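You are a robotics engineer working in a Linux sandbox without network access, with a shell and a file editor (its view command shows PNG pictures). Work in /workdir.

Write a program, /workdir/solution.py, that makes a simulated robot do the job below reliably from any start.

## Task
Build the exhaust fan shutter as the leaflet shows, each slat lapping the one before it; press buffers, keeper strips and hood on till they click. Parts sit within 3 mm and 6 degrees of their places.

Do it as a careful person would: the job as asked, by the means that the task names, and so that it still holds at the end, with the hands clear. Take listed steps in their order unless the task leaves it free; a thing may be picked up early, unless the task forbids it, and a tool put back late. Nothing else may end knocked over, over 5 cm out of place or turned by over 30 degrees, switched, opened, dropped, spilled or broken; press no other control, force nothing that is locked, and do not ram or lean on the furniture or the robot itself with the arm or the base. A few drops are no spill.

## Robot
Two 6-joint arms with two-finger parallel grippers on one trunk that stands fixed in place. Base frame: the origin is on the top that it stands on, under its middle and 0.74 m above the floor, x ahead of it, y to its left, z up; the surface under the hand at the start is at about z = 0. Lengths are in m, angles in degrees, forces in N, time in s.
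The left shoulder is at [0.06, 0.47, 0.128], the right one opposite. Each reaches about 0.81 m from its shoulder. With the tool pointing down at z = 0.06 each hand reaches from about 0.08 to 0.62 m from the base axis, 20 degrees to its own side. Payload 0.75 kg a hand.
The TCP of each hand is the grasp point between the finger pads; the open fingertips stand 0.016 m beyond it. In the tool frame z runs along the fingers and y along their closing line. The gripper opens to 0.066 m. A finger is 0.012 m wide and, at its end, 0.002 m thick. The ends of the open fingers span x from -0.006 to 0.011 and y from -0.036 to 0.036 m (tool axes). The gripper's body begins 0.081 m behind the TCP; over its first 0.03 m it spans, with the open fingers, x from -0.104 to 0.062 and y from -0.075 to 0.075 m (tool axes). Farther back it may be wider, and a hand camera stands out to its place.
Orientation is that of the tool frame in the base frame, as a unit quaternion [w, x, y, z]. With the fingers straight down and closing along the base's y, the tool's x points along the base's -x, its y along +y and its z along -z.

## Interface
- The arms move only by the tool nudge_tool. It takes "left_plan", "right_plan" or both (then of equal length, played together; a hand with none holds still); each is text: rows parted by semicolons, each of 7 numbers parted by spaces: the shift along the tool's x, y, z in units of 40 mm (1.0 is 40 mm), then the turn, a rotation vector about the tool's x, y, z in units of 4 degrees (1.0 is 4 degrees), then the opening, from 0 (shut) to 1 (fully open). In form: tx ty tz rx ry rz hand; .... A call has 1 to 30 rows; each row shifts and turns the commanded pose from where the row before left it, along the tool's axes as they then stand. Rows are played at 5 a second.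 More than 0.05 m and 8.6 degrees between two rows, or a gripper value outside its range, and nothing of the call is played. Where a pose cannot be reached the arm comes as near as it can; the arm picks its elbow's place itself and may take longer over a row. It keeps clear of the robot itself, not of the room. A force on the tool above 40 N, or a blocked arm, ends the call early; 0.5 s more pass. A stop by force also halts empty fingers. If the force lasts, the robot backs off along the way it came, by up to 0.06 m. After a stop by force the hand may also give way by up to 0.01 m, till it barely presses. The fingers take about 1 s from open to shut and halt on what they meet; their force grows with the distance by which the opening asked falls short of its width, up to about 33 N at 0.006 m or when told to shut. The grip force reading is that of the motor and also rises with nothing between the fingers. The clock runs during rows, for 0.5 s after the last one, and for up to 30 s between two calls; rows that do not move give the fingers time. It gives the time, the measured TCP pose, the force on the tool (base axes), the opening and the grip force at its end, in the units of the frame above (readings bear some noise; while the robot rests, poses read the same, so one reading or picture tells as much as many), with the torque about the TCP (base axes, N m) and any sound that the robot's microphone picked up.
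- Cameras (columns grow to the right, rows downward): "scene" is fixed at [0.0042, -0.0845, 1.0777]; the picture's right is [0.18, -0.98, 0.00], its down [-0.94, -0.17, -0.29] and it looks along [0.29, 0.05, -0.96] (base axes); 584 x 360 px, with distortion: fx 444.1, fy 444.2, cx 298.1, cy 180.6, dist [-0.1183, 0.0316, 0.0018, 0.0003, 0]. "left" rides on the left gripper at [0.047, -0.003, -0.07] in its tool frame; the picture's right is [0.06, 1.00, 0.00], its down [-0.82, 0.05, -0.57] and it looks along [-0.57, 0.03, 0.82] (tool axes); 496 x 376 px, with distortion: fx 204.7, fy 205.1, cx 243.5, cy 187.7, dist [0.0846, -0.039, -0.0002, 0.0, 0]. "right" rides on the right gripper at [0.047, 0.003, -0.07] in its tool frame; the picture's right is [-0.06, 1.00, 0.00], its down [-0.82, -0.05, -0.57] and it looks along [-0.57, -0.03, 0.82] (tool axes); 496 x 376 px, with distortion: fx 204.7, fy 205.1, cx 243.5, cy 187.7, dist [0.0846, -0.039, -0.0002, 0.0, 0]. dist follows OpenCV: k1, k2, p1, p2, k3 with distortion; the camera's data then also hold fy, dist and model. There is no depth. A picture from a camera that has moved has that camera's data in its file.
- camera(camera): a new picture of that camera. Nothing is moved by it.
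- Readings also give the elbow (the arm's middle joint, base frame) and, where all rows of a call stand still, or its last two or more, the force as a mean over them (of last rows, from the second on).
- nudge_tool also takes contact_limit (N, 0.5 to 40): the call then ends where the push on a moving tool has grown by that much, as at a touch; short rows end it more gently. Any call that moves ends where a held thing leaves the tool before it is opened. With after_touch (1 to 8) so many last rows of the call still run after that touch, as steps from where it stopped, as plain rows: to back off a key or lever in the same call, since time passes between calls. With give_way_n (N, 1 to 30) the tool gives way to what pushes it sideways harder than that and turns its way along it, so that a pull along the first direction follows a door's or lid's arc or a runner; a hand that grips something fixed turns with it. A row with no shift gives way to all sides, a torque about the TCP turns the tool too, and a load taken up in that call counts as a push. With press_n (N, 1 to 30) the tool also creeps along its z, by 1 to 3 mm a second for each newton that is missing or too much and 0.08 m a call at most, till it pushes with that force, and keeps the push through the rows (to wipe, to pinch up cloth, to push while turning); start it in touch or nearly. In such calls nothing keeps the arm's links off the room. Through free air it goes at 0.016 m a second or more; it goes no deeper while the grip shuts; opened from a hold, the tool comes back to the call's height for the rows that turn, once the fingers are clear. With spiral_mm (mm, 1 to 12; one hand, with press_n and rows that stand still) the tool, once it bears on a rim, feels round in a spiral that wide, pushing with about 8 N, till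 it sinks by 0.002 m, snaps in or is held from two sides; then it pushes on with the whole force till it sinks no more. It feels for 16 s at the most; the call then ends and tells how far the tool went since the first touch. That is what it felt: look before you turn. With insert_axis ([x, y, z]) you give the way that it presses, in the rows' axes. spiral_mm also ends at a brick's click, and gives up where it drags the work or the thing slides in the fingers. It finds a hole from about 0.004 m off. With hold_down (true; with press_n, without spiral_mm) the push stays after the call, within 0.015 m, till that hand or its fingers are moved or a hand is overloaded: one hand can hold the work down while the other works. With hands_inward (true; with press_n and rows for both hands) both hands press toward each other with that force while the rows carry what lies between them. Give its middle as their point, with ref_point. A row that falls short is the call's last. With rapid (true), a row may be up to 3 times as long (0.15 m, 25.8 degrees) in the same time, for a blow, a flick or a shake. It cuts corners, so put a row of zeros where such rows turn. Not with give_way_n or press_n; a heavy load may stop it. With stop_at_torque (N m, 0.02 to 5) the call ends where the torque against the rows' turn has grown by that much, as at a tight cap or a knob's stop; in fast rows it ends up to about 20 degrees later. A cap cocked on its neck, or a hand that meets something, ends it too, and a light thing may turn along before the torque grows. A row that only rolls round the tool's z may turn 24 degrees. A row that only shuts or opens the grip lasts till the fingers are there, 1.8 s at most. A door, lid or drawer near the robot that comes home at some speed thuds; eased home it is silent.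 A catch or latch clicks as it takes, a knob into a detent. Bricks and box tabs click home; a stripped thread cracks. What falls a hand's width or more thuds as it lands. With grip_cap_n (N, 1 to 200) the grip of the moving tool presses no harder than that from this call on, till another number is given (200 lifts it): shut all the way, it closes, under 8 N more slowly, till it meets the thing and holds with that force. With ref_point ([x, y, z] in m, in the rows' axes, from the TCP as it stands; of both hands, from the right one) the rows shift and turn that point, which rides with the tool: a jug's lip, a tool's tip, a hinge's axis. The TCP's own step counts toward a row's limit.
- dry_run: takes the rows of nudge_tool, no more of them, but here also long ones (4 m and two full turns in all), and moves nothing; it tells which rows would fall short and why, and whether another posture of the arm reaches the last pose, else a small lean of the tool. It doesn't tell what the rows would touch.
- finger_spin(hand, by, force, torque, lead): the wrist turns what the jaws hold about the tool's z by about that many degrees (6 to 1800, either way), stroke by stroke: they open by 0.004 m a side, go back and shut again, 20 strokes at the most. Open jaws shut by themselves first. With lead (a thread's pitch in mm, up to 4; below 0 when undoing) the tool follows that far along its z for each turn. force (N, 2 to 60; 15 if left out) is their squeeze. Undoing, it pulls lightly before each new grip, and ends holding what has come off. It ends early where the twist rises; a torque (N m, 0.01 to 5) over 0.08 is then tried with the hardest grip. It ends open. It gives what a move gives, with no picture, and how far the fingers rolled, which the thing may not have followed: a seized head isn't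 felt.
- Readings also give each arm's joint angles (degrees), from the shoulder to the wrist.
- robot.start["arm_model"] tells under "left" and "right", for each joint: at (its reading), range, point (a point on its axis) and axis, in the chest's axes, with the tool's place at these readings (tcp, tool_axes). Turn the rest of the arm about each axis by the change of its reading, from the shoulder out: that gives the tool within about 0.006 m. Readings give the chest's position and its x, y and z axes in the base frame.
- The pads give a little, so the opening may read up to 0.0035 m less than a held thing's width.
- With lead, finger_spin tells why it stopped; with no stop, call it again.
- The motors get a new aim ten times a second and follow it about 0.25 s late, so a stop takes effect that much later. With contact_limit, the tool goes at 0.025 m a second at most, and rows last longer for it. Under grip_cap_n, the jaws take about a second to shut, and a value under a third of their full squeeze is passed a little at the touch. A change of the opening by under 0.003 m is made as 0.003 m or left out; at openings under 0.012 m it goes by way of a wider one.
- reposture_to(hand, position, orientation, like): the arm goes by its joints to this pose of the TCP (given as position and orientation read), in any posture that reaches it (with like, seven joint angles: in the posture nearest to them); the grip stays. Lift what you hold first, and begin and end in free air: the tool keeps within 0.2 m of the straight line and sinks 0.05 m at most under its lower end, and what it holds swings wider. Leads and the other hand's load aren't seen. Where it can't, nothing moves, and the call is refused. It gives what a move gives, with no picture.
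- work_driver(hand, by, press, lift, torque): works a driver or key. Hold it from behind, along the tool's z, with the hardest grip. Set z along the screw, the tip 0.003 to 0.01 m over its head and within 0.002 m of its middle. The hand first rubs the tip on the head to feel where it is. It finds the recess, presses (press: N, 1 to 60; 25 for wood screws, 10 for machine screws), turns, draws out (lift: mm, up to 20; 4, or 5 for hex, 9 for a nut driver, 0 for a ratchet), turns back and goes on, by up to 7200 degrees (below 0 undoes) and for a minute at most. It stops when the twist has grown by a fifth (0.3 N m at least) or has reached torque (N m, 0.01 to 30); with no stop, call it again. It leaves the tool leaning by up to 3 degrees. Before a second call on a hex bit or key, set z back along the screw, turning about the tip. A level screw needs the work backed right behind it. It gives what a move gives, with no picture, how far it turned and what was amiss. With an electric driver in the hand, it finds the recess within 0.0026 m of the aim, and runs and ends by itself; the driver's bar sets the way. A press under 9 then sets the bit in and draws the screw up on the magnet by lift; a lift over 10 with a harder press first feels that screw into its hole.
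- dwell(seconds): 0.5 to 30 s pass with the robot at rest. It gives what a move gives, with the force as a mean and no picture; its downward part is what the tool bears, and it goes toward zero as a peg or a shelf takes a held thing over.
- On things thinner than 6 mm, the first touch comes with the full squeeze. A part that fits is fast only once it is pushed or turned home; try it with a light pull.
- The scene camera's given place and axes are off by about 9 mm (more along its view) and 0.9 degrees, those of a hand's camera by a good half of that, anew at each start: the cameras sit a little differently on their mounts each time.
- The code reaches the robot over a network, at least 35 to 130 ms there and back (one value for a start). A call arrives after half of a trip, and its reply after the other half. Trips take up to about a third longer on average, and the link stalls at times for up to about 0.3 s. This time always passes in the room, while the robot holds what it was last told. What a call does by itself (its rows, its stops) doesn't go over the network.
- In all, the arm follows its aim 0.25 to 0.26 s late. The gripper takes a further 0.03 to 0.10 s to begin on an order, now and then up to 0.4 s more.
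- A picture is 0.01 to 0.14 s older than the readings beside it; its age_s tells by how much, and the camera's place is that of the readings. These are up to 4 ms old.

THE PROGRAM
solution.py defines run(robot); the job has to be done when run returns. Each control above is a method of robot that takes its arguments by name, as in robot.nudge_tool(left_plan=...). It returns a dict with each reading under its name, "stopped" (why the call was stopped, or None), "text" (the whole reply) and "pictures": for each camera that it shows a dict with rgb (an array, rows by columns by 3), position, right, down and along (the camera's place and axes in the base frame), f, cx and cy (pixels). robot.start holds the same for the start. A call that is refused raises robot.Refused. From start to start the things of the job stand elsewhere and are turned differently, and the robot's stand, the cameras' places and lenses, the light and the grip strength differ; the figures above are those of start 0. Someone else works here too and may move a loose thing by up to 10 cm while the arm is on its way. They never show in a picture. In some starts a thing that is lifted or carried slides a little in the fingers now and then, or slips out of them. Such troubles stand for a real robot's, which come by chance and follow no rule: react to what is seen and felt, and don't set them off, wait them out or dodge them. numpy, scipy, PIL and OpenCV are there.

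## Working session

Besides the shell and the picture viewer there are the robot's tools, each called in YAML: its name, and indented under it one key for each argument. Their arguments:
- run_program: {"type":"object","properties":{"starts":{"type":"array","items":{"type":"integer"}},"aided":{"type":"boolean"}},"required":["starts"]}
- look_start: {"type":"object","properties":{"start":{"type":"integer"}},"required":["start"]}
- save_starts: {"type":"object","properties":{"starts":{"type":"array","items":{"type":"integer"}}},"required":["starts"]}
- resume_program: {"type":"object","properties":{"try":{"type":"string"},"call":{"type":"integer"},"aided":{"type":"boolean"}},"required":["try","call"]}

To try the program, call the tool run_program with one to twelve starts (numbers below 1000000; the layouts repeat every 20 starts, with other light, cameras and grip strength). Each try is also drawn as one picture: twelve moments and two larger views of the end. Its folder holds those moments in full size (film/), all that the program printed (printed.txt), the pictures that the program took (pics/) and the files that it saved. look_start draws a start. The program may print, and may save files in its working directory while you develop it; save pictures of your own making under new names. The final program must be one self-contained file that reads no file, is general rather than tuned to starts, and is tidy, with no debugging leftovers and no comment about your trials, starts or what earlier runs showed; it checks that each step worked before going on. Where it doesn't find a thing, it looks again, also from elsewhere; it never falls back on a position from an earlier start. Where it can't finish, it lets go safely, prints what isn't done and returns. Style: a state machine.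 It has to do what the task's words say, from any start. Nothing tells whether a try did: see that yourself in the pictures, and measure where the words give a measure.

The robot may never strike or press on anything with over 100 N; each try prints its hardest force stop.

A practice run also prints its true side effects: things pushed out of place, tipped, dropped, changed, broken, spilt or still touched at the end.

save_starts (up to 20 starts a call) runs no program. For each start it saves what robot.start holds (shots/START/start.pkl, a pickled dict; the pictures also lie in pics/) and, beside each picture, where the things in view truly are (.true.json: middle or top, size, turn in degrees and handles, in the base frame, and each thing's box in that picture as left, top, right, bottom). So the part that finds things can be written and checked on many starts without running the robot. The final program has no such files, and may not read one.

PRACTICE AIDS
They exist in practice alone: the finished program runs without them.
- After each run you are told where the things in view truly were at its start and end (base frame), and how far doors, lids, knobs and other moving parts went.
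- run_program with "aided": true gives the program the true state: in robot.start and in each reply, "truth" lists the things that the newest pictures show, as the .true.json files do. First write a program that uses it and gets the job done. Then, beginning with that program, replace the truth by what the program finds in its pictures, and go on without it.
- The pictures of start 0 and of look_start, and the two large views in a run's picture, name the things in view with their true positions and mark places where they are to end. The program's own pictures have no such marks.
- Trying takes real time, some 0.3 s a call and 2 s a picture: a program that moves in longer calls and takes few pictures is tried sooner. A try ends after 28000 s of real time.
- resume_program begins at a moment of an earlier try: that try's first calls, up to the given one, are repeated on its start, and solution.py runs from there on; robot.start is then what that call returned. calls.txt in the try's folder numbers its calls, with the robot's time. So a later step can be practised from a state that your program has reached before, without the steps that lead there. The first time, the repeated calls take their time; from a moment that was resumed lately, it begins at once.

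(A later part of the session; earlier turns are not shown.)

```bash
cd /workdir && cmp solution.py old/solution_052.py && echo same && wc -l solution.py && ls runs | grep '^052' && ls runs/052_start823 && grep -nE "open\(|np\.load|imread|imwrite|pickle|truth" solution.py | head
```

```text
same
2329 solution.py
052_start812
052_start813
052_start814
052_start815
052_start816
052_start817
052_start818
052_start819
052_start820
052_start823
052_start825
052_start828
calls.txt
film
film.png
pics
printed.txt
solution.py
```

View /workdir/runs/052_start823/film.png

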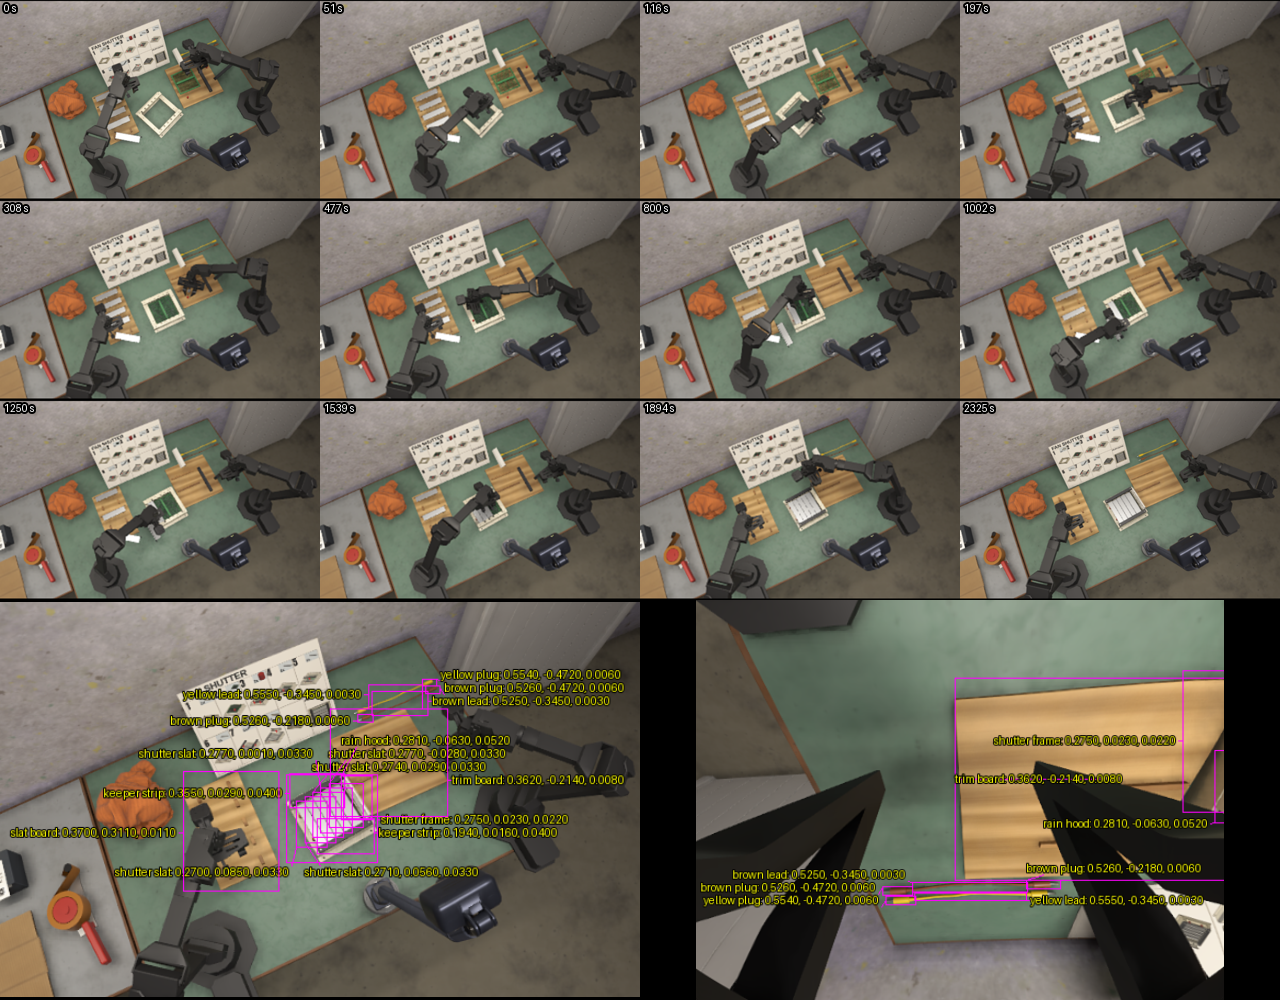

